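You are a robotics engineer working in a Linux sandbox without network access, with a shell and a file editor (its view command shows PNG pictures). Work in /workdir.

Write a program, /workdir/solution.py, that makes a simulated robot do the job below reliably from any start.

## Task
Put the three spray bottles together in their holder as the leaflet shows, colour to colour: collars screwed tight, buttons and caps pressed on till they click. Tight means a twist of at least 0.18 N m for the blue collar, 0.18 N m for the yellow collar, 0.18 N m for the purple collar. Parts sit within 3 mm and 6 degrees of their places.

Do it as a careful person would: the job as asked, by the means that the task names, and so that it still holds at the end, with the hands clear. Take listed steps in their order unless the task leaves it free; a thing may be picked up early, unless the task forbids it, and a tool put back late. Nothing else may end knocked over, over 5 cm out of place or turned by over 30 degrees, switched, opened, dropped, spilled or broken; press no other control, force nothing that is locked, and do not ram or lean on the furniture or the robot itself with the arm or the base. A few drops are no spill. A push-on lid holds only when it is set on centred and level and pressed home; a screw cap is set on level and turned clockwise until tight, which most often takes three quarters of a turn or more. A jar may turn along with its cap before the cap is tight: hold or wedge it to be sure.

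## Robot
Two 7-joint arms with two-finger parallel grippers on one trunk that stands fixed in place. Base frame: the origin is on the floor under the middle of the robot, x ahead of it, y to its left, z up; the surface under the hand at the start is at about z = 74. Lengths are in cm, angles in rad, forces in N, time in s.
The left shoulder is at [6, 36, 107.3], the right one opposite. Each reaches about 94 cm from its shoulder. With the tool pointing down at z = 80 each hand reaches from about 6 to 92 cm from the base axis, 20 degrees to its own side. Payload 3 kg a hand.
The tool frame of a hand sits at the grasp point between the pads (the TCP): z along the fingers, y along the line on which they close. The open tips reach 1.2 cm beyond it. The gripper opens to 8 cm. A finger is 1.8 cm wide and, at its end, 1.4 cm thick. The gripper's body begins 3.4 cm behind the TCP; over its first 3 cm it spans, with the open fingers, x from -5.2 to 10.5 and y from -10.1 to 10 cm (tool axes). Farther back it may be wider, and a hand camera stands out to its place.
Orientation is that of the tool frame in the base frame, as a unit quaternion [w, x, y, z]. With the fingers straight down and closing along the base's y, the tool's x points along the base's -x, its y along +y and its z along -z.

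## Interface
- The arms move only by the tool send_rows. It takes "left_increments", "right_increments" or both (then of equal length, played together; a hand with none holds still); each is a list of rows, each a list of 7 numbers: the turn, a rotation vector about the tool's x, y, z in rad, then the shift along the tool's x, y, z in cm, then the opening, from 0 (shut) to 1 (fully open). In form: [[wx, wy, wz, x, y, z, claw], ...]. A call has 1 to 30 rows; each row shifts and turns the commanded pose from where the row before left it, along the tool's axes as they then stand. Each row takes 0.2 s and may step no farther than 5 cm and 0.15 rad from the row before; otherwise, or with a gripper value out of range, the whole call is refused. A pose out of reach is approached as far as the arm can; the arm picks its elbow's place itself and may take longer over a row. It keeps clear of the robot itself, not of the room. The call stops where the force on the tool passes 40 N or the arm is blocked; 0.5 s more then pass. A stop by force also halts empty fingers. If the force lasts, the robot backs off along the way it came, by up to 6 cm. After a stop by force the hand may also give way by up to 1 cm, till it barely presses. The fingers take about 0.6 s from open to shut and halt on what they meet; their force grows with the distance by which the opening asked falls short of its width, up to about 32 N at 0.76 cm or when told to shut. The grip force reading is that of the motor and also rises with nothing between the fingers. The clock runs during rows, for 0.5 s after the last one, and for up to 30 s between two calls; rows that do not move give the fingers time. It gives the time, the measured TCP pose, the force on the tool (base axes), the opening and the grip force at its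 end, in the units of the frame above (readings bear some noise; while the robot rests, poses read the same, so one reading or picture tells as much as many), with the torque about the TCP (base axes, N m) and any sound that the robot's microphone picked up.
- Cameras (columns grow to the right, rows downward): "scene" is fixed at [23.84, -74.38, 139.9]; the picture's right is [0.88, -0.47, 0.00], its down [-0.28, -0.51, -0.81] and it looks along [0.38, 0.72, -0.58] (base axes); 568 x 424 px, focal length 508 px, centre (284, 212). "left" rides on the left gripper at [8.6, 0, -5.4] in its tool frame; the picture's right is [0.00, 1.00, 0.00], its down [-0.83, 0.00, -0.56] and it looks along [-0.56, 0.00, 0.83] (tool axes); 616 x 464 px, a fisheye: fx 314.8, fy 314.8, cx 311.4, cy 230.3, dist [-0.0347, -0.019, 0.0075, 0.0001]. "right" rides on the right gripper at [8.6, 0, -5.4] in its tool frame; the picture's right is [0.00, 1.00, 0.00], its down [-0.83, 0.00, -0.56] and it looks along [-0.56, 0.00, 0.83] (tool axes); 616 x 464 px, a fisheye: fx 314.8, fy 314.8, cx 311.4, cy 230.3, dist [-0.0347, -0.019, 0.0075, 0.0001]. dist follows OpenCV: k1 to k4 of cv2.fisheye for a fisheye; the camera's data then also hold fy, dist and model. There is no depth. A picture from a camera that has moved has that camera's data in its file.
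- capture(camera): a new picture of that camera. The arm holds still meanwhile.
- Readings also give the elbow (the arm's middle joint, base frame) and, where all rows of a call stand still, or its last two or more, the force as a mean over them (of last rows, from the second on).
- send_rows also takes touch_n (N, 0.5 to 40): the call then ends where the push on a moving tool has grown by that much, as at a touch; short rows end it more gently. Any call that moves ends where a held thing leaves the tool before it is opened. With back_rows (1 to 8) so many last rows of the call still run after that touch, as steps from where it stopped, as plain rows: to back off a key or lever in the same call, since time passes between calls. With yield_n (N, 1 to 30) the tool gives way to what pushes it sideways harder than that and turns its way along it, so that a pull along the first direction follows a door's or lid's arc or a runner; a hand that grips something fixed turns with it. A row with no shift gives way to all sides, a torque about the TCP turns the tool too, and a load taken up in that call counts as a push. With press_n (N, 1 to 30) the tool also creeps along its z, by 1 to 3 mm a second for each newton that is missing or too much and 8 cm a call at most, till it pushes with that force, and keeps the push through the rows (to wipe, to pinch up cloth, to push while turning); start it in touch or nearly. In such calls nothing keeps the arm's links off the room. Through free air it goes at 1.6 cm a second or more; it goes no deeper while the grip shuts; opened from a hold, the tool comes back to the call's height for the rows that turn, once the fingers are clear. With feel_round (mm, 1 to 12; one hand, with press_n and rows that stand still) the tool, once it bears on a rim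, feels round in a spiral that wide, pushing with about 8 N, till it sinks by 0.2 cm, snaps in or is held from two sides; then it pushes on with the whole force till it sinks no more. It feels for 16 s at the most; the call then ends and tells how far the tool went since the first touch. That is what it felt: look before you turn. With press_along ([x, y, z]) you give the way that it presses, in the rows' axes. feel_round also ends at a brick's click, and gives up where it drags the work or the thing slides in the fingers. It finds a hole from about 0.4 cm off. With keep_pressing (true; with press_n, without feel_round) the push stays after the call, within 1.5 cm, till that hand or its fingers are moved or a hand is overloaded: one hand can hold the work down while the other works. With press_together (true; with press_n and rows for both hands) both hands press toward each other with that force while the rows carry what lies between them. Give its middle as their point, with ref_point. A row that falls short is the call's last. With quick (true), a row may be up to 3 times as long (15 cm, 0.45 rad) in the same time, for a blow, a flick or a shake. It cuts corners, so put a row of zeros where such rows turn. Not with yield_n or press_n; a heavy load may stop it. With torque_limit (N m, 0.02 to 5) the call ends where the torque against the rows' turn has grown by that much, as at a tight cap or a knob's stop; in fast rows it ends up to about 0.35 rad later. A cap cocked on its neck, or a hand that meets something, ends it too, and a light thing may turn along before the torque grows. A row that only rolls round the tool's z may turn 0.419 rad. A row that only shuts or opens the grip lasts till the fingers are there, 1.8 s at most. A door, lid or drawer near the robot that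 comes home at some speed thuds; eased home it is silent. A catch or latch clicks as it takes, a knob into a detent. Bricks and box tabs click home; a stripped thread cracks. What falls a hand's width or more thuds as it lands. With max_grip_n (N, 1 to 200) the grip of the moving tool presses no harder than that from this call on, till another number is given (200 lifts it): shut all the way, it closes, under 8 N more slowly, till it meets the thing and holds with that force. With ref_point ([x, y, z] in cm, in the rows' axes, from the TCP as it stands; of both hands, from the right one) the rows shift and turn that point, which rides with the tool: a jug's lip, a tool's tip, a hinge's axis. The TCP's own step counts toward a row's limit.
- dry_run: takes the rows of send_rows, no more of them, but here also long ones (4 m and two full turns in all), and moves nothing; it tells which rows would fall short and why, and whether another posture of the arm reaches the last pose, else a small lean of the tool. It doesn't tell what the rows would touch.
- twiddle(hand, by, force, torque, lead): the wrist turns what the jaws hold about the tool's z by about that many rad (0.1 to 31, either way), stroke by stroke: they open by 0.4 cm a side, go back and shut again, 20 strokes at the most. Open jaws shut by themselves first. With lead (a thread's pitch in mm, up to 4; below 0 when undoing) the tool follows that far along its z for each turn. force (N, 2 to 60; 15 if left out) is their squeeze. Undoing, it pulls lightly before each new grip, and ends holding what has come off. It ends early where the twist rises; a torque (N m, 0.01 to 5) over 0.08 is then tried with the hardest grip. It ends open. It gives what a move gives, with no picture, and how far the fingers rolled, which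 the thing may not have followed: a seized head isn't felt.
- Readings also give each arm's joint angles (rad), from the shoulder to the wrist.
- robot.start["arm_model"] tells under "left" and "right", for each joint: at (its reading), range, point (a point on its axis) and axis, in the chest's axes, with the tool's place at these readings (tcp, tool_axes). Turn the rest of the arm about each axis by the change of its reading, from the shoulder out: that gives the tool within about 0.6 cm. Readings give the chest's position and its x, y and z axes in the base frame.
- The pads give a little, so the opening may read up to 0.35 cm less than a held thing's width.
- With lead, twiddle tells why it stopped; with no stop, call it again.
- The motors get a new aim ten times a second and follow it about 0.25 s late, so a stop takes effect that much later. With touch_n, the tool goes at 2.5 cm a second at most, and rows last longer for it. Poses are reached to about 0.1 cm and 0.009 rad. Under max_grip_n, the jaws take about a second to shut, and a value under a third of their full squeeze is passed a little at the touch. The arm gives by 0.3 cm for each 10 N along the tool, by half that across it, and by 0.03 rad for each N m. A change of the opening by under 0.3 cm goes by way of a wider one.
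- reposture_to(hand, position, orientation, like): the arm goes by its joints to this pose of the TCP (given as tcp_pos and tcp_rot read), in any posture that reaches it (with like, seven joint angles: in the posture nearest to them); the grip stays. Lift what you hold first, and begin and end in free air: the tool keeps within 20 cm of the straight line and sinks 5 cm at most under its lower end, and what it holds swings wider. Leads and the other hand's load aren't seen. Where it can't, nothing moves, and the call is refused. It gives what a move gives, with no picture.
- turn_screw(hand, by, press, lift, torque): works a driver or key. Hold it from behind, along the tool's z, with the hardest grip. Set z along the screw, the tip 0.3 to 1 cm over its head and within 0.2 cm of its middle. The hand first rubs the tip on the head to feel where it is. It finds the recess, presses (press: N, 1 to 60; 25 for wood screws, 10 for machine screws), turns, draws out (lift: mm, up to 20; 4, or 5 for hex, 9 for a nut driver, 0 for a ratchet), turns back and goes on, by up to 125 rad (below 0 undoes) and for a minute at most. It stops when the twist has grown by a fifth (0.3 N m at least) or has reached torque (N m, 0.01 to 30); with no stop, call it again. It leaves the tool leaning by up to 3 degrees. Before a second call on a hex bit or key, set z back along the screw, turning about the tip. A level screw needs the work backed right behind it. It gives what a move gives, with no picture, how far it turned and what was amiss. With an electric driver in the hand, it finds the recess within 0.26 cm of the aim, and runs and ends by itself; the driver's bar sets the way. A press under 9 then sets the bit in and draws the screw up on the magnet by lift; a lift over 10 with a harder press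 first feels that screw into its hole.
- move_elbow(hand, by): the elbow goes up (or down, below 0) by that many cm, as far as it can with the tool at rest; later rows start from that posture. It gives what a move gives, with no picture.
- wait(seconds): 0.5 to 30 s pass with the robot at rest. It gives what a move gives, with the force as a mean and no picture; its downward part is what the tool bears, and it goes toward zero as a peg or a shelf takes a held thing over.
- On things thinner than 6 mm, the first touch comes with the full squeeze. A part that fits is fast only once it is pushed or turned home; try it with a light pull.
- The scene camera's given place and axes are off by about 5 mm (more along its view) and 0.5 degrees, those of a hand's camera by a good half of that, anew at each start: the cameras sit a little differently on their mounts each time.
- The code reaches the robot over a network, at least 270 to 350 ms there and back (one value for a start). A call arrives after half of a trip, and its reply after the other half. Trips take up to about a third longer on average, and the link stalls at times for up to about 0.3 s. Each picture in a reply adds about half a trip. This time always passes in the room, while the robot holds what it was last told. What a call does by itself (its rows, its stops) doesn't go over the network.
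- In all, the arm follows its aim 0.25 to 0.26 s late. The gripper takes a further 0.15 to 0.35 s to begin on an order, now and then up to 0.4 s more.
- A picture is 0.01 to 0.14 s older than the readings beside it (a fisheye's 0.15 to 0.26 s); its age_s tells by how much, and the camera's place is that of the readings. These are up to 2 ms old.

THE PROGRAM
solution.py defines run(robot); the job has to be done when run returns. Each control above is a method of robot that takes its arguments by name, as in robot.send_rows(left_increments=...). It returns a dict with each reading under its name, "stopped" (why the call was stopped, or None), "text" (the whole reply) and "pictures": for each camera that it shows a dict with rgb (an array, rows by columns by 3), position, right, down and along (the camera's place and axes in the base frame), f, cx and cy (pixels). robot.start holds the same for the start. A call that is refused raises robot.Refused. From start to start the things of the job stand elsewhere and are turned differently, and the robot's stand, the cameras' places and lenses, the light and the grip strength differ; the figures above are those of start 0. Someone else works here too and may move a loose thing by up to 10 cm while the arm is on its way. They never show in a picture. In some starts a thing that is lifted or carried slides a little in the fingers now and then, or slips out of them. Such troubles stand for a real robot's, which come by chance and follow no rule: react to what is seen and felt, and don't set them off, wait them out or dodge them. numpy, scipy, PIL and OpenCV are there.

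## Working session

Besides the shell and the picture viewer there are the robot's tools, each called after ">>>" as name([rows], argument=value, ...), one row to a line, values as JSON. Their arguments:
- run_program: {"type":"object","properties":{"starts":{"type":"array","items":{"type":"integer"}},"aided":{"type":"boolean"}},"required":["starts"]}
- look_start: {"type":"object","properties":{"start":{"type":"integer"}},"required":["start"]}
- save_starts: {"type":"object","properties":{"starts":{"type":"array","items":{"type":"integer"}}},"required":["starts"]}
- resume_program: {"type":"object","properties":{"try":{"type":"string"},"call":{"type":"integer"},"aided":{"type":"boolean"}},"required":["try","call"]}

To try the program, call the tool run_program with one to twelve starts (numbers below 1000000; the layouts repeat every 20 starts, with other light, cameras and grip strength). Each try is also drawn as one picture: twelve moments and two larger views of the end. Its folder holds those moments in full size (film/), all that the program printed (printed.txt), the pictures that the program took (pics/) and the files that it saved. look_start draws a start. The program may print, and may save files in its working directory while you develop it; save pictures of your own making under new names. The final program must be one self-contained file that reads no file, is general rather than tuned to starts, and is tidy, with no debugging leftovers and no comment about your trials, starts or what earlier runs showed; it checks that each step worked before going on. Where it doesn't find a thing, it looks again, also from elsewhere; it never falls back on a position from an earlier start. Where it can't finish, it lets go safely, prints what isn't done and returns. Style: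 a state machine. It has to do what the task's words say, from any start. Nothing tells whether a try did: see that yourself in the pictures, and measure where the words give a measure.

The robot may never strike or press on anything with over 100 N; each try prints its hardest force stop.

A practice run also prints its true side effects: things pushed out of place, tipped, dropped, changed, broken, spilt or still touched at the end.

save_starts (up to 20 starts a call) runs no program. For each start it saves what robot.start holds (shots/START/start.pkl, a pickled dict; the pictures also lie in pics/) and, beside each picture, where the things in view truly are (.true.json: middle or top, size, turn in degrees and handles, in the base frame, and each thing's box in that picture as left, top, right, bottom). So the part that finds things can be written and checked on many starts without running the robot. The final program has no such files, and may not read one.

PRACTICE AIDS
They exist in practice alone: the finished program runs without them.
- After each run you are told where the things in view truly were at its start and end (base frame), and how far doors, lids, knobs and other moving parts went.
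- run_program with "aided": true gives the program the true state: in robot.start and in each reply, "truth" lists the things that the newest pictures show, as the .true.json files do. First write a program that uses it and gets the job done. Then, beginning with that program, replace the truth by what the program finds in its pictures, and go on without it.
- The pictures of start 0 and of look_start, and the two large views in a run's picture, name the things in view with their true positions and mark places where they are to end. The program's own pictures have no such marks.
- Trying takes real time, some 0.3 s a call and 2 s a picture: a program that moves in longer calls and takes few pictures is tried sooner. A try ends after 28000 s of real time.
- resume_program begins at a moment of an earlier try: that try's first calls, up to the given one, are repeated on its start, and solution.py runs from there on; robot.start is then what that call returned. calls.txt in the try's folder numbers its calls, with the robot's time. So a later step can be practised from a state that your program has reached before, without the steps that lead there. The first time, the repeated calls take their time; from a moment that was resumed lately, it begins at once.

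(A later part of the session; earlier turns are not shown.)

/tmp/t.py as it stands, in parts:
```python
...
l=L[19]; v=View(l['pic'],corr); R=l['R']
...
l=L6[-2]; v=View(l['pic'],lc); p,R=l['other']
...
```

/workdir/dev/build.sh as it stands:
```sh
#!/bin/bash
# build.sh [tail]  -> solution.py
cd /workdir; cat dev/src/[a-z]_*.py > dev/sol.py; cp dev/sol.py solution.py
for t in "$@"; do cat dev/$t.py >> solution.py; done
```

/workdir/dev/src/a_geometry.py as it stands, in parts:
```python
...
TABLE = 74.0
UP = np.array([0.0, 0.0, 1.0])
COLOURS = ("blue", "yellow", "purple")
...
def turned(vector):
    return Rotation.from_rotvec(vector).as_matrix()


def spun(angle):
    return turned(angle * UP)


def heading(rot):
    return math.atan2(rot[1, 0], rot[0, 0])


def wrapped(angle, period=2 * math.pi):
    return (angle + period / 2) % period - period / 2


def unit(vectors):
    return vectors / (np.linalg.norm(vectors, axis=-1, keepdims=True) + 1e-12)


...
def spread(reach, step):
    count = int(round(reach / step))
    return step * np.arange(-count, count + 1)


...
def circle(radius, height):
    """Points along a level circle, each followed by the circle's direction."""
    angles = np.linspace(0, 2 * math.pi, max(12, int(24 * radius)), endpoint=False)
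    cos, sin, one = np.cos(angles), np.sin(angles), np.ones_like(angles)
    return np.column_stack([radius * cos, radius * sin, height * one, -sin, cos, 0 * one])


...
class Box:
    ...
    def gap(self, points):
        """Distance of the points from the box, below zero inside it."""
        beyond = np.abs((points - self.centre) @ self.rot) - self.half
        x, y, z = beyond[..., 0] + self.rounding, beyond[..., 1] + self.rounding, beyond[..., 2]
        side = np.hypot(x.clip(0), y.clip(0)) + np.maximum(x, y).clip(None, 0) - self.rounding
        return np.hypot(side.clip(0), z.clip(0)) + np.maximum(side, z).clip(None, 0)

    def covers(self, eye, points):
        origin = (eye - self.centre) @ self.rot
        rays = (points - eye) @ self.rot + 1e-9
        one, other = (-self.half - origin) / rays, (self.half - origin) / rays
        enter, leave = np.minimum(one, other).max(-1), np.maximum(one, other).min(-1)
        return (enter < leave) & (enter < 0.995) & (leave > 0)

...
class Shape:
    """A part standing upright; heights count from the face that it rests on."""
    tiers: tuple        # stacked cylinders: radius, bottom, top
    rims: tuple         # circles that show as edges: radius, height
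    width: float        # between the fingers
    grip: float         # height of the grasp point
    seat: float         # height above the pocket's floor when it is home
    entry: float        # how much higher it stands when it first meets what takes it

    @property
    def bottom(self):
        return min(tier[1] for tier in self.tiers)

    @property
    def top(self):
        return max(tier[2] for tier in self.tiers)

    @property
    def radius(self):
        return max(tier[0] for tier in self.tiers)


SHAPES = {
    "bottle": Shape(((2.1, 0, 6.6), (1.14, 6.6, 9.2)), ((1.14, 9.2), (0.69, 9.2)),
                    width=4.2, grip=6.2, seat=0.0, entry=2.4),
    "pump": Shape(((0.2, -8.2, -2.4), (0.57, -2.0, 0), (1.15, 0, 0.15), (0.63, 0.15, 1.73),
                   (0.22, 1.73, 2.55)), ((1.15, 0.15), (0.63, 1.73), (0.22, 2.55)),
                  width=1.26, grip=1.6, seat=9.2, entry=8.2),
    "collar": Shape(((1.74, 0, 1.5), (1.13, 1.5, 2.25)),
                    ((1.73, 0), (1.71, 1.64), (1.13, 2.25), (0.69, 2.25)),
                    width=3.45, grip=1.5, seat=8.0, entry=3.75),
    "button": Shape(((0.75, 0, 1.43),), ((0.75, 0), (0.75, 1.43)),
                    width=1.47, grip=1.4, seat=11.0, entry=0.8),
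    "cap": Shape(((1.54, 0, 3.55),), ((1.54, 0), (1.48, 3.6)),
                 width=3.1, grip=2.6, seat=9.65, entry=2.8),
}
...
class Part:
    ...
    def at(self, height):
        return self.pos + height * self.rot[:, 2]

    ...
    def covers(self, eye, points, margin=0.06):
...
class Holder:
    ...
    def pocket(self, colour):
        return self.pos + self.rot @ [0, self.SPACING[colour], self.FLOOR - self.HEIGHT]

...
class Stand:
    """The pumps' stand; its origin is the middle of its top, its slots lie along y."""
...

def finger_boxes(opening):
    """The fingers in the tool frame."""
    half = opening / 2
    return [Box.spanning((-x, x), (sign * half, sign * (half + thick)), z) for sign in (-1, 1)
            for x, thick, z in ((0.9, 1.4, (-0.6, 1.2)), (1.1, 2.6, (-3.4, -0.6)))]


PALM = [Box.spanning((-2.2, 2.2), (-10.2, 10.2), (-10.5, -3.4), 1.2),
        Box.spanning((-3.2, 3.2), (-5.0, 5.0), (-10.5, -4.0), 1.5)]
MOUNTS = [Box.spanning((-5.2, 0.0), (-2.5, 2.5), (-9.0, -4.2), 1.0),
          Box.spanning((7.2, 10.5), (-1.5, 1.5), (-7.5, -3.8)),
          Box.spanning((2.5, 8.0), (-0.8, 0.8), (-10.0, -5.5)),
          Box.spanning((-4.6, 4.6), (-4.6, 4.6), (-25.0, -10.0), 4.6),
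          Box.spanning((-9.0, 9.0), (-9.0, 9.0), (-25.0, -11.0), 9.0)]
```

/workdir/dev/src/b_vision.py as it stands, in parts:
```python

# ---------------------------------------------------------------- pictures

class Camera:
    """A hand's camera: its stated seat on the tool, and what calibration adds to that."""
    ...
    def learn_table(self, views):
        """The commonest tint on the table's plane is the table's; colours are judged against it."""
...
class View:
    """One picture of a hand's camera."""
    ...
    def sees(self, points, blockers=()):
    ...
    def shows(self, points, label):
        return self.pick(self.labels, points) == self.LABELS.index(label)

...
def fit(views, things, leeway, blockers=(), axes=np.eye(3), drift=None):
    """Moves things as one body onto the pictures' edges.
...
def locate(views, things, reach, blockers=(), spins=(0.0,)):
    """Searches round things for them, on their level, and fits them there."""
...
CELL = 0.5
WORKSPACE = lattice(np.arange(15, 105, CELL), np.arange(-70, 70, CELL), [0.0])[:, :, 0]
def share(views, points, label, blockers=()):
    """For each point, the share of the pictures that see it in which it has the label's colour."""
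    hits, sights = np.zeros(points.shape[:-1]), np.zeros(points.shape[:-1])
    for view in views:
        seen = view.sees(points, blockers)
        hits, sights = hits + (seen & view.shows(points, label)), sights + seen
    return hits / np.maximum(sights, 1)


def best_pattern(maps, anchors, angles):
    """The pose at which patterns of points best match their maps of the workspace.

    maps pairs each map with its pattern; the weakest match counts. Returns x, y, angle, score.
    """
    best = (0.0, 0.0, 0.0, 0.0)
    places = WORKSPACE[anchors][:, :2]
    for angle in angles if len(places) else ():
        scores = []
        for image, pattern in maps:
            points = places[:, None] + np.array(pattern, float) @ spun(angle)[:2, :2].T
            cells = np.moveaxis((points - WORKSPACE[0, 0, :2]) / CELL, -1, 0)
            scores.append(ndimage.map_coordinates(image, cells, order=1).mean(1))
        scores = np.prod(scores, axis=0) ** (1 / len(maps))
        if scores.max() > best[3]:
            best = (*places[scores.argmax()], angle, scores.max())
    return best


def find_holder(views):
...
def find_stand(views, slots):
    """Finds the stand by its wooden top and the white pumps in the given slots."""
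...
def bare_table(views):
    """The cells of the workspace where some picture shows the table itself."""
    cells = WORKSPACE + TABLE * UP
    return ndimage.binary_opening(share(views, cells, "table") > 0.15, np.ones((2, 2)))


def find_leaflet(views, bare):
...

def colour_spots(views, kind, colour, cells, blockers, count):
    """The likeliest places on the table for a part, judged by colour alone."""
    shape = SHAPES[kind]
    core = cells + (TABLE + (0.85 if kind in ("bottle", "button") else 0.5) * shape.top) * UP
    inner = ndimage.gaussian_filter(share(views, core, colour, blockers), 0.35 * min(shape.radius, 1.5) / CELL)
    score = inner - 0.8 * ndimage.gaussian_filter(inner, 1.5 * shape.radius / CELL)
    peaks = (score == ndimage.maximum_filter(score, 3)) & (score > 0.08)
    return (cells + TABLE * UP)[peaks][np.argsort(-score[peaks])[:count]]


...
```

View /tmp/a.png

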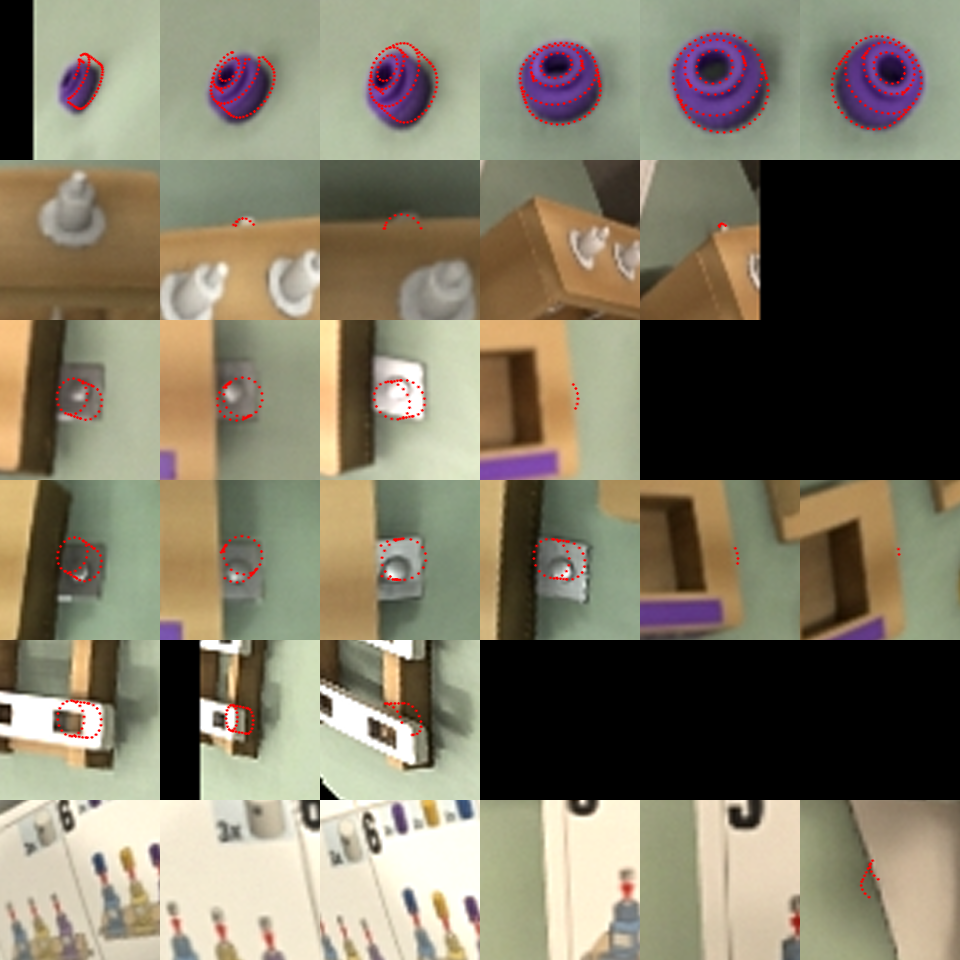

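```bash
cd /workdir/dev/src; python3 - <<'E'
s=open('b_vision.py').read()
a=s.index('    hits, sights = np.zeros(points.shape[:-1])'); b=s.index('def best_pattern')
s=s[:a]+'''    shown = np.array([view.shows(points, label) for view in views])
    some, shares = shown.any(0), np.zeros(points.shape[:-1])
    seen = np.array([view.sees(points[some], blockers) for view in views])
    shares[some] = (seen & shown[:, some]).sum(0) / np.maximum(seen.sum(0), 1)
    return shares


'''+s[b:]
a=s.index('def colour_spots')
s=s[:a]+'''def colour_spots(views, kind, colour, cells, blockers):
    """Free places on the table where a part may stand, judged by colour alone, likeliest first."""
    shape = SHAPES[kind]
    core = cells + (TABLE + (0.85 if kind in ("bottle", "button") else 0.5) * shape.top) * UP
    blur = 0.35 * min(shape.radius, 1.5) / CELL
    inner = ndimage.gaussian_filter(share(views, core, colour, blockers), blur)
    score = inner - 0.8 * ndimage.gaussian_filter(inner, 1.5 * shape.radius / CELL)
    peaks = (score == ndimage.maximum_filter(score, 3)) & (score > 0.08)
    spots = (cells + TABLE * UP)[peaks][np.argsort(-score[peaks])]
    for box in boxes_of(blockers):
        spots = spots[box.gap(spots + 0.3 * UP) > 0.3]
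    around = share(views, spots[:, None] + circle(shape.radius + 1.0, 0)[:, :3], "table")
    return spots[(around > 0).mean(1) > 0.35]


def colour_match(views, part, blockers):
    """The share of the part's inside that shows in its colour; None if it is out of sight."""
    radius, bottom, top = part.shape.tiers[{"bottle": 1, "pump": 3}.get(part.kind, 0)]
    inside = np.vstack([circle(0.6 * radius, bottom + k * (top - bottom))[:, :3] for k in (0.4, 0.9)])
    points = inside @ part.rot.T + part.pos
    seen = [view.sees(points, blockers) for view in views]
    hits = sum((mask & view.shows(points, part.colour)).sum() for view, mask in zip(views, seen))
    return hits / np.sum(seen) if np.sum(seen) > 0.6 * len(points) else None


def sight_part(views, guess, reach, blockers):
    """Looks for an upright part near a guess. Returns it with a score between 0 and 1."""
    views = [view for view in views if view.sees(guess.at(guess.shape.top)[None], blockers)[0]]
    views = sorted(views, key=lambda view: np.linalg.norm(view.eye - guess.pos))[:5]
    if not views:
        return guess, 0.0
    spins = spread(math.pi / 4, math.pi / 20)[1:] if guess.kind == "bottle" else (0.0,)
    (part,), support = locate(views, [guess], reach, blockers, spins)
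    return part, support * min(1.0, (colour_match(views, part, blockers) or 0.0) / 0.6)


def find_parts(views, kind, colour, blockers, cells=WORKSPACE):
    """The upright parts of a kind and colour on the table, each with its score, best first."""
    spots = colour_spots(views, kind, colour, cells, blockers)[:10 if colour == "white" else 4]
    found = [sight_part(views, Part(kind, colour, pos), 1.5 if kind == "bottle" else 1.0, blockers)
             for pos in spots]
    found.sort(key=lambda item: -item[1])
    return [(part, score) for i, (part, score) in enumerate(found)
            if all(np.linalg.norm(part.pos - other.pos) > part.shape.radius for other, _ in found[:i])]
'''
open('b_vision.py','w').write(s)
s=open('a_geometry.py').read()
s=s.replace('''def finger_boxes''','''def boxes_of(things):
    return [box for thing in things for box in thing.boxes()]


def finger_boxes''')
s=s.replace('''    entry: float        # how much higher it stands when it first meets what takes it
''','''    entry: float        # how much higher it is when it first reaches round or into what takes it
    snug: float         # how much higher it is when the fit gets close
''')
s=s.replace('entry=2.4)','entry=2.4, snug=2.4)').replace('entry=8.2)','entry=8.2, snug=2.4)').replace('entry=3.75)','entry=3.75, snug=1.4)').replace('entry=0.8)','entry=0.8, snug=0.8)').replace('entry=2.8)','entry=2.8, snug=0.7)')
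open('a_geometry.py','w').write(s)
E
cat > c_arm.py <<'E'


# ---------------------------------------------------------------- arms

FULL_OPENING = 8.0
FINGER_ROOM = 1.4
TWIST_RANGE = (-3.2, 1.65)


class Setback(Exception):
    """A step did not go as planned; the state machine decides what follows."""


@dataclass(eq=False)
class Pose:
    """A tool pose: fingers down, turned by yaw, then tipped by pitch toward the camera's side."""
    pos: np.ndarray
    yaw: float
    pitch: float

    @cached_property
    def rot(self):
        return spun(self.yaw) @ np.diag([-1.0, 1.0, -1.0]) @ turned([0, self.pitch, 0])

    def raised(self, height):
        return replace(self, pos=self.pos + height * UP)

    def at_height(self, z):
        return self.raised(z - self.pos[2])

    def towards(self, other, share):
        return Pose(self.pos + share * (other.pos - self.pos), self.yaw + share * (other.yaw - self.yaw),
                    self.pitch + share * (other.pitch - self.pitch))


def tip_depth(pitch):
    """How far the finger tips reach below the grasp point."""
    return 1.2 * math.cos(pitch) + 0.9 * abs(math.sin(pitch))


class Arm:
    def __init__(self, robot, name):
        self.robot, self.name, self.side = robot, name, 1 if name == "left" else -1
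        self.shoulder = np.array([6.0, 36.0 * self.side, 107.3])
        self.home = Pose(np.array([42.0, 48.0 * self.side, 106.0]), 0.0, 0.0)
        self.read(robot.start, 0.0)
        self.opening = min(self.width, FULL_OPENING)
        self.camera = Camera(robot.start["pictures"][name], self.pose.pos, self.rot)

    def read(self, reply, yaw_near):
        self.reply = reply
        w, x, y, z = reply[f"{self.name}_tcp_rot"]
        self.rot = rot = Rotation.from_quat([x, y, z, w]).as_matrix()
        yaw = yaw_near + wrapped(math.atan2(-rot[0, 1], rot[1, 1]) - yaw_near)
        self.pose = Pose(np.array(reply[f"{self.name}_tcp_pos"], float), yaw, math.atan2(rot[2, 0], -rot[2, 2]))
        self.width = reply[f"{self.name}_grip_width"]
        self.force = np.array(reply[f"{self.name}_force"])
        self.twist_felt = reply[f"{self.name}_moment"][2]
        self.joints = reply[f"{self.name}_joint angles"]

    def look(self):
        picture = self.robot.capture(camera=self.name)["pictures"][self.name]
        return View(picture, self.camera, self.width)

    def send(self, steps, turn=0.0, **options):
        """Plays steps (turn and shift in the tool's axes); tells whether the call was stopped."""
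        rows = [[*map(float, step), self.opening / FULL_OPENING] for step in steps]
        reply = self.robot.send_rows(**{f"{self.name}_increments": rows}, **options)
        self.read(reply, self.pose.yaw + turn / 2)
        return bool(reply["stopped"])

    def follow(self, poses, stride=4.0, **options):
        """Moves through the poses along straight lines; tells whether it was stopped."""
        path = [self.pose]
        for pose in poses:
            last = path[-1]
            angle = math.hypot(pose.yaw - last.yaw, pose.pitch - last.pitch)
            count = math.ceil(max(np.linalg.norm(pose.pos - last.pos) / stride, angle / 0.13, 1e-6))
            path += [last.towards(pose, (i + 1) / count) for i in range(count)]
        rots = [self.rot] + [pose.rot for pose in path[1:]]
        steps = [np.r_[Rotation.from_matrix(rot.T @ after).as_rotvec(), rot.T @ (end.pos - start.pos)]
                 for rot, after, start, end in zip(rots, rots[1:], path, path[1:])]
        return any(self.send(steps[i:i + 30], path[min(i + 30, len(steps))].yaw - path[i].yaw, **options)
                   for i in range(0, len(steps), 30))

    def shift(self, offset, stride=1.0, **options):
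        count = math.ceil(np.linalg.norm(offset) / stride + 1e-6)
        return self.send([np.r_[0, 0, 0, self.rot.T @ offset / count]] * count, **options)

    def rest(self, rows, **options):
        return self.send(np.zeros((rows, 6)), **options)

    def set_opening(self, opening, **options):
        self.opening = min(opening, FULL_OPENING)
        self.rest(2, **options)

    def bearing(self, pos):
        return math.atan2(pos[1] - self.shoulder[1], pos[0] - self.shoulder[0])

    def yaw_for(self, pos, twist):
        return self.bearing(pos) + self.side * twist

    def strain(self, pose):
        """How awkward a pose is for the arm; infinite if it can't be reached."""
        axis = pose.rot[:, 2]
        flange = pose.pos - 20.7 * axis - self.shoulder
        outward = unit(flange * [1, 1, 0])
        wrist = flange - 8.8 * unit(outward - (outward @ axis) * axis)
        span = np.linalg.norm(wrist)
        if not 24.0 < span < 70.3 or self.side * pose.pos[1] < -26:
            return math.inf
        forearm = 0.21 - math.asin(wrist[2] / span) + math.acos((span ** 2 + 478) / (78.6 * span))
        bend = math.atan2(-axis[2], axis @ outward) - forearm
        twist = self.side * (pose.yaw - self.bearing(pose.pos))
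        sideways = abs(np.cross(outward, axis)[2])
        if bend < 0.0 or not TWIST_RANGE[0] + 1.5 * sideways <= twist <= TWIST_RANGE[1] - 1.5 * sideways:
            return math.inf
        return (0.4 * max(0.0, span - 66) + 0.2 * max(0.0, 27 - span) + 8 * max(0.0, 0.1 - bend)
                + 0.3 * sideways / (0.3 + bend) + 0.04 * abs(twist + 0.3))

    def straighten(self):
        """Brings a swivelled elbow or a flipped wrist back, with the tool where it is."""
        if abs(self.joints[2]) < 0.65 and abs(self.joints[4]) < 1.5:
            return
        pose, bearing = self.pose, self.bearing(self.pose.pos)
        x, y, z, w = Rotation.from_matrix(pose.rot).as_quat()
        like = [-self.side * bearing, 0.0, 0.0, 2.3, 0.0, 1.0, self.side * (pose.yaw - bearing)]
        try:
            reply = self.robot.reposture_to(hand=self.name, position=pose.pos.tolist(),
                                            orientation=[w, x, y, z], like=like)
        except self.robot.Refused:
            return
        self.read(reply, pose.yaw)


# ---------------------------------------------------------------- room for the hand

HAND_SKIN = np.vstack([box.skin(0.6 if box.half.min() < 4 else 1.6) for box in PALM + MOUNTS])


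def hand_skin(opening):
    return np.vstack([HAND_SKIN] + [box.skin(0.35) for box in finger_boxes(opening)])


def clearance(skin, pose, boxes, enough):
    """The least distance between points that ride with the tool and the boxes, up to enough."""
    points, least = skin @ pose.rot.T + pose.pos, enough
    low, high = points.min(0), points.max(0)
    for box in boxes:
        extent = np.abs(box.rot) @ box.half + enough
        if (box.centre + extent > low).all() and (box.centre - extent < high).all():
            near = points[(np.abs(points - box.centre) < extent).all(1)]
            least = min(least, box.gap(near).min(initial=enough))
    return least
E
cat > d_job.py <<'E'


# ---------------------------------------------------------------- what is known of the table

class Scene:
    def __init__(self):
        self.holder = self.stand = self.leaflet = None
        self.loose = []                                     # parts on the table or in the stand
        self.stacks = {colour: [] for colour in COLOURS}    # parts in the pockets, lowest first
        self.doubt = np.zeros(WORKSPACE.shape[:2])          # cells that may hold something else

    def fixtures(self):
        return [thing for thing in (self.holder, self.stand, self.leaflet) if thing]

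    def things(self, without=()):
        everything = self.fixtures() + self.loose + sum(self.stacks.values(), [])
        return [thing for thing in everything if thing not in without]

    def note_doubts(self, bare):
        """Marks what is neither bare table nor a known thing; on the table it weighs more."""
        doubt = ~bare
        for box in boxes_of(self.things()):
            doubt &= box.gap(WORKSPACE + (TABLE + 0.3) * UP) > 1.5
        patches, _ = ndimage.label(bare)
        table = patches == np.bincount(patches[bare]).argmax()
        hull = cv2.convexHull(np.argwhere(table)[:, ::-1].astype(np.int32))
        inside = cv2.fillConvexPoly(np.zeros(bare.shape, np.uint8), hull, 1)
        self.doubt = ndimage.binary_opening(doubt, np.ones((3, 3))) * (0.15 + 0.85 * inside)

    def crowding(self, skin, pose, boxes):
        """How tight a pose is for the hand; infinite if it would touch something."""
        room = clearance(skin, pose, boxes, 1.6)
        body = HAND_SKIN @ pose.rot.T + pose.pos
        room = min(room, body[:, 2].min() - TABLE)
        if room < 0.3:
            return math.inf
        low = body[body[:, 2] < TABLE + 11]
        cells = np.rint((low[:, :2] - WORKSPACE[0, 0, :2]) / CELL).astype(int)
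        doubt = self.doubt[tuple(cells.clip(0, np.array(self.doubt.shape) - 1).T)].sum()
        return 2.0 * (1.6 - room) ** 2 + min(3.0, doubt / 80)

    def seat_of(self, kind, colour):
        """A part as it will stand when it is home."""
        stack = self.stacks[colour]
        pos = self.holder.pocket(colour) + SHAPES[kind].seat * UP
        if stack:
            pos[:2] = stack[0].pos[:2]
        return Part(kind, "white" if kind in ("pump", "button") else colour, pos, self.holder.rot)


@dataclass(eq=False)
class Plan:
    arm: Arm
    grasp: Pose
    cost: float


def carried(part, pos, rot):
    """A part given in a frame, seen from outside that frame."""
    return replace(part, pos=pos + rot @ part.pos, rot=rot @ part.rot)


def within(part, pos, rot):
    """A part as seen from a frame."""
    return replace(part, pos=rot.T @ (part.pos - pos), rot=rot.T @ part.rot)


# ---------------------------------------------------------------- the state machine

class State(Enum):
    SURVEY = auto()
    CALIBRATE = auto()
    MAP = auto()
    CHOOSE = auto()
    SEARCH = auto()
    APPROACH = auto()
    GRASP = auto()
    CARRY = auto()
    SEAT = auto()
    RELEASE = auto()
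    SCREW = auto()
    RECOVER = auto()
    FINISH = auto()
    DONE = auto()


ORDER = ("bottle", "pump", "collar", "button", "cap")
SURVEY_POSES = ((44, 42, 0.35), (46, 14, 0.35), (58, 14, 0.0), (58, 38, 0.1))
PITCHES = (0.0, 0.2, -0.2, 0.35, -0.35, 0.5, 0.65)
HOVER = 7.0
FOUND = 0.6
THREAD_LEAD, THREAD_LENGTH = 0.3, 0.6
TIGHT = 0.18


class Job:
    def __init__(self, robot):
        self.robot = robot
        self.arms = [Arm(robot, "right"), Arm(robot, "left")]
        self.arm = None                 # the arm that is away from its home pose
        self.scene = Scene()
        self.views = []
        self.steps = [(kind, colour) for kind in ORDER for colour in COLOURS]
        self.undone = []
        self.setbacks = 0
        self.part = self.plan = self.held = None
        self.tried = []                 # grasps that were blocked

    def run(self):
        state = State.SURVEY
        while state is not State.DONE:
            try:
                state = getattr(self, state.name.lower())()
            except Setback as setback:
                print(f"{state.name.lower()}: {setback}")
                state = State.RECOVER

    # ---- moving about

    def use(self, arm):
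        """Only one arm at a time works over the table."""
        if self.arm not in (None, arm):
            self.travel(self.arm.home, FULL_OPENING)
        self.arm = arm

    def travel(self, goal, opening=None):
        """Goes up, across at the lowest safe height, and down to the goal."""
        arm, start = self.arm, self.arm.pose
        skin = hand_skin(max(arm.width, opening or 0))[::5]
        if self.held:
            skin = np.vstack([skin] + [box.skin(1.0) for box in self.held.boxes()])
        boxes = boxes_of(self.scene.things())
        radius = min(np.linalg.norm((pose.pos - arm.shoulder)[:2]) for pose in (start, goal))
        for z in [*np.arange(max(start.pos[2], goal.pos[2]), 110, 2.0), 110]:
            across = [start.towards(goal, k).at_height(z) for k in np.linspace(0, 1, 9)]
            for pose in across:
                outward = (pose.pos - arm.shoulder) * [1, 1, 0]
                pose.pos += unit(outward) * max(0.0, min(radius, 40) - np.linalg.norm(outward))
            if all(clearance(skin, pose, boxes, 2.0) >= 2.0 for pose in across):
                break
        stopped = z > start.pos[2] + 0.2 and arm.follow(across[:1])
        if not stopped:
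            if z > 92 and not self.held:
                arm.straighten()
            arm.opening = arm.opening if opening is None else opening
            far = max(np.linalg.norm(goal.pos - start.pos) / 4, abs(goal.yaw - start.yaw) / 0.13) > 8
            stopped = arm.follow((across[2::2] if far else across[-1:]) + [goal])
        self.check_grip()
        if stopped:
            raise Setback("the arm was stopped on its way")
        if np.linalg.norm(arm.pose.pos - goal.pos) > 1.5:
            raise Setback("the arm fell short")

    def check_grip(self):
        if self.held and self.arm.width < 0.4:
            self.held = None
            raise Setback(f"the {self.part} has left the fingers")

    def look_at(self, arm, point, twist, distance):
        """A picture of a point with the wrist at a given twist; None if no pose allows it."""
        boxes, skin = boxes_of(self.scene.things()), hand_skin(FULL_OPENING)[::5]
        for extra, pitch in itertools.product((0, 4, 9), (0.3, 0.1, 0.5, -0.15)):
            rot = Pose(point, arm.yaw_for(point, twist), pitch).rot
            eye = point - (distance + extra) * rot @ arm.camera.seat_rot[:, 2]
            pose = Pose(eye - rot @ arm.camera.seat_pos, arm.yaw_for(point, twist), pitch)
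            if arm.strain(pose) < 1.5 and clearance(skin, pose, boxes, 2.5) >= 2.5:
                self.use(arm)
                self.travel(pose, FULL_OPENING)
                return arm.look()
        return None

    def arms_by_distance(self, point):
        return sorted(self.arms, key=lambda arm: abs(np.linalg.norm((point - arm.shoulder)[:2]) - 52))

    def sweep(self, yaw):
        """Pictures of the whole table from both hands."""
        views = []
        for arm in sorted(self.arms, key=lambda arm: arm is not self.arm):
            self.use(arm)
            for x, y, pitch in SURVEY_POSES:
                self.travel(Pose(np.array([x, y * arm.side, 104.0]), yaw * arm.side, pitch), FULL_OPENING)
                views.append(arm.look())
        return views

    # ---- getting to know the table

    def survey(self):
        for arm in self.arms:
            self.arm = arm
            self.travel(arm.home, FULL_OPENING)
        scene = self.scene
        for yaw in (0.0, -0.6):
            self.views += self.sweep(yaw)
            for arm in self.arms:
                arm.camera.learn_table([view for view in self.views if view.camera is arm.camera])
            scene.holder, scene.stand = find_holder(self.views), find_stand(self.views, Stand.SLOTS)
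            scene.leaflet = find_leaflet(self.views, bare_table(self.views))
            if len(scene.fixtures()) == 3:
                break
        if scene.holder is None:
            print("the holder was not found")
            return State.FINISH
        return State.CALIBRATE

    def calibrate(self):
        scene = self.scene
        for arm in sorted(self.arms, key=lambda arm: arm is not self.arm):
            for twists in ((1.2, -0.2, -1.5, -2.7), (-2.0, -0.8, 0.6)):
                views = [self.look_at(arm, scene.holder.pos, twist, 25.0) for twist in twists]
                self.views += [view for view in views if view]
                own = [view for view in self.views if view.camera is arm.camera]
                holder, support = calibrate(arm.camera, own, scene.holder)
                if support > 0.8:
                    scene.holder = holder
                    break
        return State.MAP

    def map(self):
        self.add_parts(self.views, self.missing())
        for point in self.hiding_places():
            if not self.missing():
                break
            self.views += self.look_round(point)
            self.add_parts(self.views, self.missing())
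        self.scene.note_doubts(bare_table(self.views))
        return State.CHOOSE

    def missing(self):
        """Kind and colour of each part that is still needed and whose place isn't known."""
        needed = [(kind, self.scene.seat_of(kind, colour).colour) for kind, colour in self.steps]
        for part in self.scene.loose:
            if (part.kind, part.colour) in needed:
                needed.remove((part.kind, part.colour))
        return needed

    def add_parts(self, views, wanted, cells=WORKSPACE):
        scene = self.scene
        for kind, colour in dict.fromkeys(wanted):
            if kind != "pump":
                found = find_parts(views, kind, colour, scene.things(), cells)
            elif scene.stand:
                guesses = [Part(kind, colour, scene.stand.pos + scene.stand.rot @ [0, y, 0]) for y in Stand.SLOTS]
                found = [sight_part(views, guess, 1.0, scene.fixtures()) for guess in guesses]
            else:
                found = []
            new = [part for part, score in found if score > FOUND
                   and all(np.linalg.norm(part.pos - other.pos) > 1.4 for other in scene.loose)]
            scene.loose += new[:wanted.count((kind, colour))]

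    def hiding_places(self):
        """Points on the table from which to look again: round the tall things, then all over."""
        scene = self.scene
        places = [thing.pos + thing.rot @ [6, 0, 0] for thing in (scene.stand, scene.holder) if thing]
        places += [np.array([x, y, 0.0]) for x, y in ((35, -40), (35, 0), (35, 40), (70, 40), (70, 5), (70, -35))]
        return [np.r_[place[:2], TABLE] for place in places]

    def look_round(self, point, twists=(-2.8, -1.4)):
        views = []
        for twist in twists:
            looks = (self.look_at(arm, point, twist, 28.0) for arm in self.arms_by_distance(point))
            views += itertools.islice(filter(None, looks), 1)
        return views

    def search(self):
        """Looks for the step's part, first round its last known place, then everywhere."""
        scene, wanted = self.scene, self.wanted()
        places = self.hiding_places()
        if self.part:
            places.insert(0, np.r_[self.part.pos[:2], TABLE])
        views = []
        for point in places:
            for twist in (-0.2, -2.6):
                views += self.look_round(point, [twist])
                if views:
                    self.add_parts(views, [wanted] * self.missing().count(wanted))
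                if any((part.kind, part.colour) == wanted for part in scene.loose):
                    return State.CHOOSE
        return self.give_up("the part was not found")

    # ---- choosing what to do

    def wanted(self):
        seat = self.scene.seat_of(*self.steps[0])
        return seat.kind, seat.colour

    def advance(self):
        self.steps.pop(0)
        self.part, self.setbacks, self.tried = None, 0, []
        return State.CHOOSE

    def give_up(self, reason):
        """Leaves this step, and what would go on top of it, undone."""
        kind, colour = self.steps[0]
        self.undone.append(f"{kind} of the {colour} bottle: {reason}")
        self.undone += [f"{k} of the {c} bottle" for k, c in self.steps[1:] if c == colour]
        self.steps[1:] = [step for step in self.steps[1:] if step[1] != colour]
        return self.advance()

    def choose(self):
        if not self.steps:
            return State.FINISH
        parts = [part for part in self.scene.loose if (part.kind, part.colour) == self.wanted()]
        if not parts:
            return State.SEARCH
        seat = self.scene.seat_of(*self.steps[0])
        plans = [(self.best_plan(part, seat), part) for part in parts]
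        self.plan, self.part = min(plans, key=lambda item: item[0].cost)
        if math.isinf(self.plan.cost):
            return self.give_up("there is no room to grasp it")
        return State.APPROACH

    def poses_for(self, arm, part, pitch):
        """The poses, at one pitch, in which an arm may hold an upright part."""
        pos = part.at(part.shape.grip + tip_depth(pitch) - tip_depth(0.0))
        step = math.pi / 2 if part.kind == "bottle" else math.pi / 16
        first = arm.bearing(pos) + wrapped(heading(part.rot) - arm.bearing(pos), step)
        return [Pose(pos, first + turn, pitch) for turn in spread(1.5 * math.pi, step)]

    def best_pose(self, arm, poses, part, lift, bound=math.inf, extra=lambda pose: 0.0):
        """The pose with the least strain and crowding, and its cost."""
        things = self.scene.things(without=[part])
        boxes, skin = boxes_of(things), hand_skin(part.shape.width + FINGER_ROOM)
        near = [thing for thing in things if np.linalg.norm(thing.pos - part.pos) < 25]
        ranked = [(max(arm.strain(pose), arm.strain(pose.raised(lift))) + extra(pose), pose) for pose in poses]
        best = poses[0], math.inf
        for cost, pose in sorted(ranked, key=lambda item: item[0]):
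            if cost >= min(bound, best[1]):
                break
            eye, top = pose.pos + pose.rot @ arm.camera.seat_pos, part.at(max(0.3, part.shape.top - 2))[None]
            cost += 0.7 * sum(any(thing.covers(eye + rise * UP, top)[0] for thing in near) for rise in (0, HOVER))
            cost += self.scene.crowding(skin, pose, boxes)
            if cost < best[1]:
                best = pose, cost
        return best

    def best_plan(self, part, seat):
        """The arm and grasp that suit both picking the part up and putting it home."""
        best = Plan(None, None, math.inf)
        for pitch, arm in itertools.product(PITCHES, self.arms):
            def blocked(pose):
                return sum(5.0 for plan in self.tried if plan.arm is arm and abs(plan.grasp.yaw - pose.yaw) < 0.5
                           and abs(plan.grasp.pitch - pose.pitch) < 0.25)
            cost = 2.5 * abs(pitch) + 0.3 * (arm is not self.arm)
            grasp, picking = self.best_pose(arm, self.poses_for(arm, part, pitch), part, 14, best.cost - cost, blocked)
            cost += picking
            cost += self.best_pose(arm, self.poses_for(arm, seat, pitch), seat, 10, best.cost - cost)[1]
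            if cost < best.cost:
                best = Plan(arm, grasp, cost)
        return best

    # ---- picking up

    def resight(self, reach):
        """Updates the part's place from a new picture; tells how far off it was (None: gone)."""
        scene, old = self.scene, self.part
        part, score = sight_part([self.arm.look()], old, reach, scene.things(without=[old]))
        if score < FOUND:
            return None
        offset, turn = part.pos - old.pos, wrapped(heading(part.rot) - heading(old.rot), math.pi / 2)
        grasp = self.plan.grasp
        self.plan.grasp = Pose(grasp.pos + offset, grasp.yaw + turn, grasp.pitch)
        old.pos, old.rot = part.pos, spun(turn) @ old.rot
        return np.linalg.norm(offset) + 3 * abs(turn)

    def forget_part(self):
        print(f"the {self.part} is not where it was seen")
        self.scene.loose.remove(self.part)
        self.setbacks += 1
        return State.SEARCH if self.setbacks < 8 else self.give_up("it could not be picked up")

    def approach(self):
        self.use(self.plan.arm)
        self.travel(self.plan.grasp.raised(HOVER), self.part.shape.width + FINGER_ROOM)
        off = self.resight(1.5)
        if off is None:
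            return self.forget_part()
        return State.GRASP if off < 0.8 else State.CHOOSE

    def grasp(self):
        arm, part, plan = self.arm, self.part, self.plan
        stopped = arm.follow([plan.grasp.raised(HOVER - 1), plan.grasp.raised(0.25)], stride=1.0, touch_n=4)
        if stopped and arm.pose.pos[2] > plan.grasp.pos[2] + 0.6:
            self.tried.append(plan)
            raise Setback("the hand met something on its way down")
        off = self.resight(0.6)
        if off is None or off > 0.6:
            arm.shift(HOVER * UP, stride=3.0)
            return self.forget_part() if off is None else State.CHOOSE
        arm.follow([plan.grasp], touch_n=4)
        arm.set_opening(0.0, max_grip_n=200)
        if abs(arm.width - part.shape.width) > 0.35:
            raise Setback(f"the fingers did not close on the {part}")
        view = arm.look()
        level = Pose(arm.pose.pos, arm.pose.yaw, 0.0).rot
        part = within(part, view.tool_pos, view.tool_rot)
        part.pos[1] = 0.0
        (part,), _ = fit([view], [carried(part, view.tool_pos, view.tool_rot)], (0.2, 0.1, 0, 0, 0, 0.03),
                         self.scene.things(without=[self.part]), level)
        self.scene.loose.remove(self.part)
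        self.held = within(part, view.tool_pos, view.tool_rot)
        return State.CARRY

    # ---- putting home

    def holding_pose(self, seat, yaw):
        """The tool pose at which the held part stands upright on the seat."""
        axis = self.held.rot[:, 2]
        pose = Pose(seat.pos, yaw, math.atan2(axis[0], -axis[2]))
        return replace(pose, pos=seat.pos - pose.rot @ self.held.pos)

    def carry(self):
        arm, seat = self.arm, self.scene.seat_of(*self.steps[0])
        yaws = [pose.yaw for pose in self.poses_for(arm, seat, 0.0)]
        goal, cost = self.best_pose(arm, [self.holding_pose(seat, yaw) for yaw in yaws], seat, 10,
                                    extra=lambda pose: 0.03 * abs(pose.yaw - arm.pose.yaw))
        if math.isinf(cost):
            raise Setback(f"there is no room to put the {self.part} home")
        self.travel(goal.raised(seat.shape.entry + 1.5))
        return State.SEAT

    def sight_held(self, view):
        """Where the held part is in the picture; it may have slid or tipped in the fingers."""
        expected = carried(self.held, view.tool_pos, view.tool_rot)
        blockers = self.scene.things()
        (part,), support = fit([view], [expected], (0.03, 0.03, 0.02, 0.004, 0.004, 0.01), blockers, view.tool_rot)
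        return part, support

    def sight_target(self, view, held):
        """Updates the place of the pocket, or of what stands in it, from the picture."""
        scene, (kind, colour) = self.scene, self.steps[0]
        target = scene.stacks[colour] or [scene.holder]
        blockers = scene.things(without=target) + [held]
        found, support = locate([view], target, 0.35, blockers)
        found, support = fit([view], found, (0.2, 0.2, 0, 0, 0, 0.01), blockers)
        seat = scene.seat_of(kind, colour)
        if support > 0.45:
            seat.pos += found[0].pos - target[0].pos
            seat.rot = found[0].rot if kind == "bottle" else seat.rot
        return seat, support

    def align(self, height, tolerance, looks):
        """Brings the held part over its seat, at a height above it, by what the camera shows."""
        arm = self.arm
        for look in range(looks):
            view = arm.look()
            held, _ = self.sight_held(view)
            seat, _ = self.sight_target(view, held)
            error = seat.pos + height * UP - held.pos
            turn = wrapped(heading(seat.rot) - heading(held.rot), math.pi / 2) if held.kind == "bottle" else 0.0
            if np.linalg.norm(error[:2]) + 2 * abs(turn) < tolerance and abs(error[2]) < 0.3:
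                return seat, held.pos[2] - seat.pos[2]
            pose = self.holding_pose(seat, arm.pose.yaw + turn)
            goal = replace(pose, pos=arm.pose.pos + error)
            arm.follow([goal.at_height(arm.pose.pos[2]), goal] if error[2] < -1 else [goal], stride=1.0, touch_n=4)
            self.check_grip()
        return seat, height + arm.pose.pos[2] - goal.pos[2]

    def seat(self):
        arm, (kind, colour) = self.arm, self.steps[0]
        shape = SHAPES[kind]
        rest = THREAD_LENGTH if kind == "collar" else 0.0
        force = 12 if kind in ("button", "cap") else 4
        for attempt in range(5):
            seat, height = self.align(shape.snug + 0.4, 0.05, 5)
            home = arm.pose.pos[2] - height + rest
            arm.shift((home - 0.4 - arm.pose.pos[2]) * UP, stride=0.5, touch_n=force)
            self.check_grip()
            if arm.pose.pos[2] < home + 0.2:
                self.scene.stacks[colour].append(replace(seat, pos=seat.pos + rest * UP))
                return State.RELEASE
            arm.shift(0.5 * UP)
        raise Setback(f"the {self.part} does not go home")

    def release(self):
        arm, (kind, colour) = self.arm, self.steps[0]
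        arm.set_opening(SHAPES[kind].width + FINGER_ROOM)
        self.held = None
        arm.shift(4.0 * UP, stride=2.0)
        self.inspect(colour)
        return State.SCREW if kind == "collar" else self.advance()

    def inspect(self, colour):
        """Measures how the top part of a stack sits: its height above home, tilt and support."""
        scene, view = self.scene, self.arm.look()
        stack = scene.stacks[colour]
        blockers = scene.things(without=stack)
        found, _ = locate([view], stack, 0.35, blockers)
        found, _ = fit([view], found, (0.2, 0.2, 0, 0, 0, 0.04), blockers)
        (top,), support = fit([view], found[-1:], (0.02, 0.02, 0.3, 0.03, 0.03, 0), blockers + found[:-1])
        stack[:] = found
        return top.pos[2] - scene.seat_of(top.kind, colour).pos[2], top.tilt, support

    def screw(self):
        return self.advance()

    # ---- when things go wrong, and the end

    def recover(self):
        return State.FINISH

    def finish(self):
        if self.arm:
            self.travel(self.arm.home, FULL_OPENING)
        self.undone += [f"{kind} of the {colour} bottle" for kind, colour in self.steps]
        print("not done: " + "; ".join(self.undone) if self.undone else "all three bottles are put together")
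        return State.DONE


def run(robot):
    Job(robot).run()
E
cd /workdir; cat > dev/trace.py <<'E'


# ---- development tracing
import pickle as _pickle, time as _time, traceback as _tb, copy as _copy
np.set_printoptions(precision=2, suppress=True, linewidth=220)
_LOG, _JOB, _CALLS = [], [], [0]
_out = open('trace.txt', 'w')
def _say(*a):
    print(*a, file=_out, flush=True)
def _state(job):
    d = {k: v for k, v in job.__dict__.items() if k not in ('robot', 'arms', 'arm', 'views', 'plan', 'tried')}
    d['scene'] = dict(job.scene.__dict__, doubt=None)
    def plain(x):
        if isinstance(x, (Part, Holder, Stand, Leaflet)): return (type(x).__name__, _copy.deepcopy(x.__dict__))
        if isinstance(x, dict): return {k: plain(v) for k, v in x.items()}
        if isinstance(x, list): return [plain(v) for v in x]
        return x if isinstance(x, (int, float, str, tuple, np.ndarray, type(None))) else None
    return plain(d)
def _look(self):
    r = self.robot.capture(camera=self.name); pic = r['pictures'][self.name]; _CALLS[0] += 1
    v = View(pic, self.camera, self.width); v.n = len(_LOG)
    p = dict(pic); p['rgb'] = cv2.imencode('.jpg', np.asarray(pic['rgb']), [cv2.IMWRITE_JPEG_QUALITY, 98, cv2.IMWRITE_JPEG_SAMPLING_FACTOR, cv2.IMWRITE_JPEG_SAMPLING_FACTOR_444])[1]
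    _LOG.append(dict(cam=self.name, pic=p, p=self.pose.pos, R=self.rot, w=self.width, truth=r.get('truth'), call=_CALLS[0], tag=_JOB[1],
                     corr=self.camera.correction.copy(), seat=(self.camera.seat_pos, self.camera.seat_rot), tint=self.camera.table_tint, job=_state(_JOB[0])))
    _say(f'   look #{v.n} call {_CALLS[0]}')
    return v
Arm.look = _look
_send = Arm.send
def _send2(self, steps, turn=0.0, **o):
    r = _send(self, steps, turn, **o); _CALLS[0] += 1
    ex = [l[:110] for l in self.reply['text'].split('\n') if not l.startswith(('time_s', 'left_', 'right_', 'chest', 'left joints', 'right joints', 'stops so far'))]
    ex = ['TOUCH' if 'changed by as much' in l else l for l in ex]
    _say(f"   {self.name[0]}{_CALLS[0]} t={self.reply['time_s']} n={len(steps)} p={self.pose.pos} y={self.pose.yaw:.2f} pt={self.pose.pitch:.2f} w={self.width} f={self.force.round(1)} mz={self.twist_felt} q35={self.joints[2]:.1f},{self.joints[4]:.1f}", o or '', *ex)
    return r
Arm.send = _send2
def _wrap(name, show):
    f = getattr(Job, name)
    def g(self, *a, **k):
        r = f(self, *a, **k); _say('  ', name, show(self, a, r)); return r
    setattr(Job, name, g)
def _wrap_state(name):
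    f = getattr(Job, name)
    def g(self):
        _JOB[:] = [self, name]; _say(name.upper(), self.steps[:1], f'cpu {_time.process_time():.0f}'); return f(self)
    setattr(Job, name, g)
for _s in State:
    if _s is not State.DONE: _wrap_state(_s.name.lower())
_wrap('resight', lambda s, a, r: f'{r} {s.part.pos} {heading(s.part.rot):.2f}')
_wrap('sight_held', lambda s, a, r: f'{r[0].pos} tilt {r[0].tilt:.3f} sup {r[1]:.2f} inhand {within(r[0], a[0].tool_pos, a[0].tool_rot).pos} ref {s.held.pos}')
_wrap('sight_target', lambda s, a, r: f'{r[0].pos} sup {r[1]:.2f} err {(r[0].pos - a[1].pos)}')
_wrap('inspect', lambda s, a, r: f'{np.array(r)} stack {s.scene.stacks[a[0]][0].pos} {heading(s.scene.stacks[a[0]][0].rot):.3f}')
_wrap('best_plan', lambda s, a, r: f'{a[0]} {a[0].pos} cost {r.cost:.2f} ' + (f'{r.arm.name} yaw {r.grasp.yaw:.2f} pitch {r.grasp.pitch}' if r.arm else ''))
_calib = calibrate
def calibrate(c, v, h):
    r = _calib(c, v, h); _say('   calib', len(v), c.correction[:3], c.correction[3:] * 1000, r[0].pos, f'{heading(r[0].rot):.4f} {r[1]:.2f}'); return r
_find = find_parts
def find_parts(views, kind, colour, *a):
    r = _find(views, kind, colour, *a); _say('   find', colour, kind, *[f'{p.pos[:2]} {s:.2f}' for p, s in r[:5]]); return r
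_sight = sight_part
def sight_part(views, guess, reach, blockers):
    r = _sight(views, guess, reach, blockers)
    if _JOB[1] not in ('map', 'search') or guess.kind == 'pump': _say(f'   sight {guess} {r[0].pos} score {r[1]:.2f}')
    return r
_print = print
def print(*a, **k):
    _print(*a, **k)
    if 'file' not in k: _say('!!', *a)
def run(robot):
    try:
        Job(robot).run()
    except Exception:
        _say(_tb.format_exc()); raise
    finally:
        _pickle.dump(_LOG, open('log.pkl', 'wb'))
E
cat > dev/exp.py <<'E'
_screw0 = Job.screw
def _stop(self): return State.FINISH
Job.screw = _stop
E
dev/build.sh trace exp; python3 -c "import solution"
```

```text
(no output)
```

>>> run_program(starts=[3], aided=true)

```text
start 3: the program ran to its end; ended at 234 s after 129 calls; force stops 0; side effects: none; picture: runs/012_start3/film.png
truly, at the start (base frame, cm): blue bottle middle [51.7, -7.2, 78.6], turned 50.0 degrees; spray pump middle [49.4, -31.3, 80.9], turned -77.0 degrees; yellow bottle middle [59.1, -20.3, 78.6], turned 39.0 degrees; spray pump middle [50.6, -36.6, 80.9], turned -77.0 degrees; purple bottle middle [38.9, 10.4, 78.6], turned 85.0 degrees; spray pump middle [51.8, -42.0, 80.9], turned -77.0 degrees; blue collar middle [35.9, -13.2, 75.1], turned -55.0 degrees; spray button middle [25.1, -52.6, 74.7], turned -174.0 degrees; blue cap middle [61.3, -30.2, 75.8], turned 43.0 degrees; yellow collar middle [31.5, 1.6, 75.1], turned 40.0 degrees; spray button middle [54.0, -48.9, 74.7], turned 29.0 degrees; yellow cap middle [32.9, -51.3, 75.8], turned -46.0 degrees; purple collar middle [27.3, 11.2, 75.1], turned 134.0 degrees; spray button middle [39.7, -43.2, 74.7], turned 8.0 degrees; purple cap middle [38.4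, -28.3, 75.8], turned -38.0 degrees; pump stand middle [50.6, -36.6, 78.8], turned -77.0 degrees
truly, at the end (base frame, cm): blue bottle middle [31.1, -4.4, 76.1], turned 134.0 degrees; spray pump middle [49.4, -31.3, 80.9], turned -77.0 degrees; yellow bottle middle [59.1, -20.3, 78.6], turned 39.0 degrees; spray pump middle [50.6, -36.6, 80.9], turned -77.0 degrees; purple bottle middle [38.9, 10.4, 78.6], turned 85.0 degrees; spray pump middle [51.8, -42.0, 80.9], turned -77.0 degrees; blue collar middle [35.9, -13.2, 75.1], turned -55.0 degrees; spray button middle [25.1, -52.6, 74.7], turned -174.0 degrees; blue cap middle [61.3, -30.2, 75.8], turned 43.0 degrees; yellow collar middle [31.1, 1.8, 75.1], turned 39.0 degrees; spray button middle [54.0, -48.9, 74.7], turned 29.0 degrees; yellow cap middle [32.9, -51.3, 75.8], turned -46.0 degrees; purple collar middle [27.3, 11.2, 75.1], turned 134.0 degrees; spray button middle [39.7, -43.2, 74.7], turned 8.0 degrees; purple cap middle [38.4, -28.3, 75.8], turned -38.0 degrees; dryer arm middle [42.5, 55.4, 75.9], turned -90.0 degrees
the blue bottle is not where it was seen
the blue bottle is not where it was seen
the blue bottle is not where it was seen
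seat: the blue bottle does not go home
not done: bottle of the blue bottle; bottle of the yellow bottle; bottle of the purple bottle; pump of the blue bottle; pump of the yellow bottle; pump of the purple bottle; collar of the blue bottle; collar of the yellow bottle; collar of the purple bottle; button of the blue bottle; button of the yellow bottle; button of the purple bottle; cap of the blue bottle; cap of the yellow bottle; cap of the purple bottle
```

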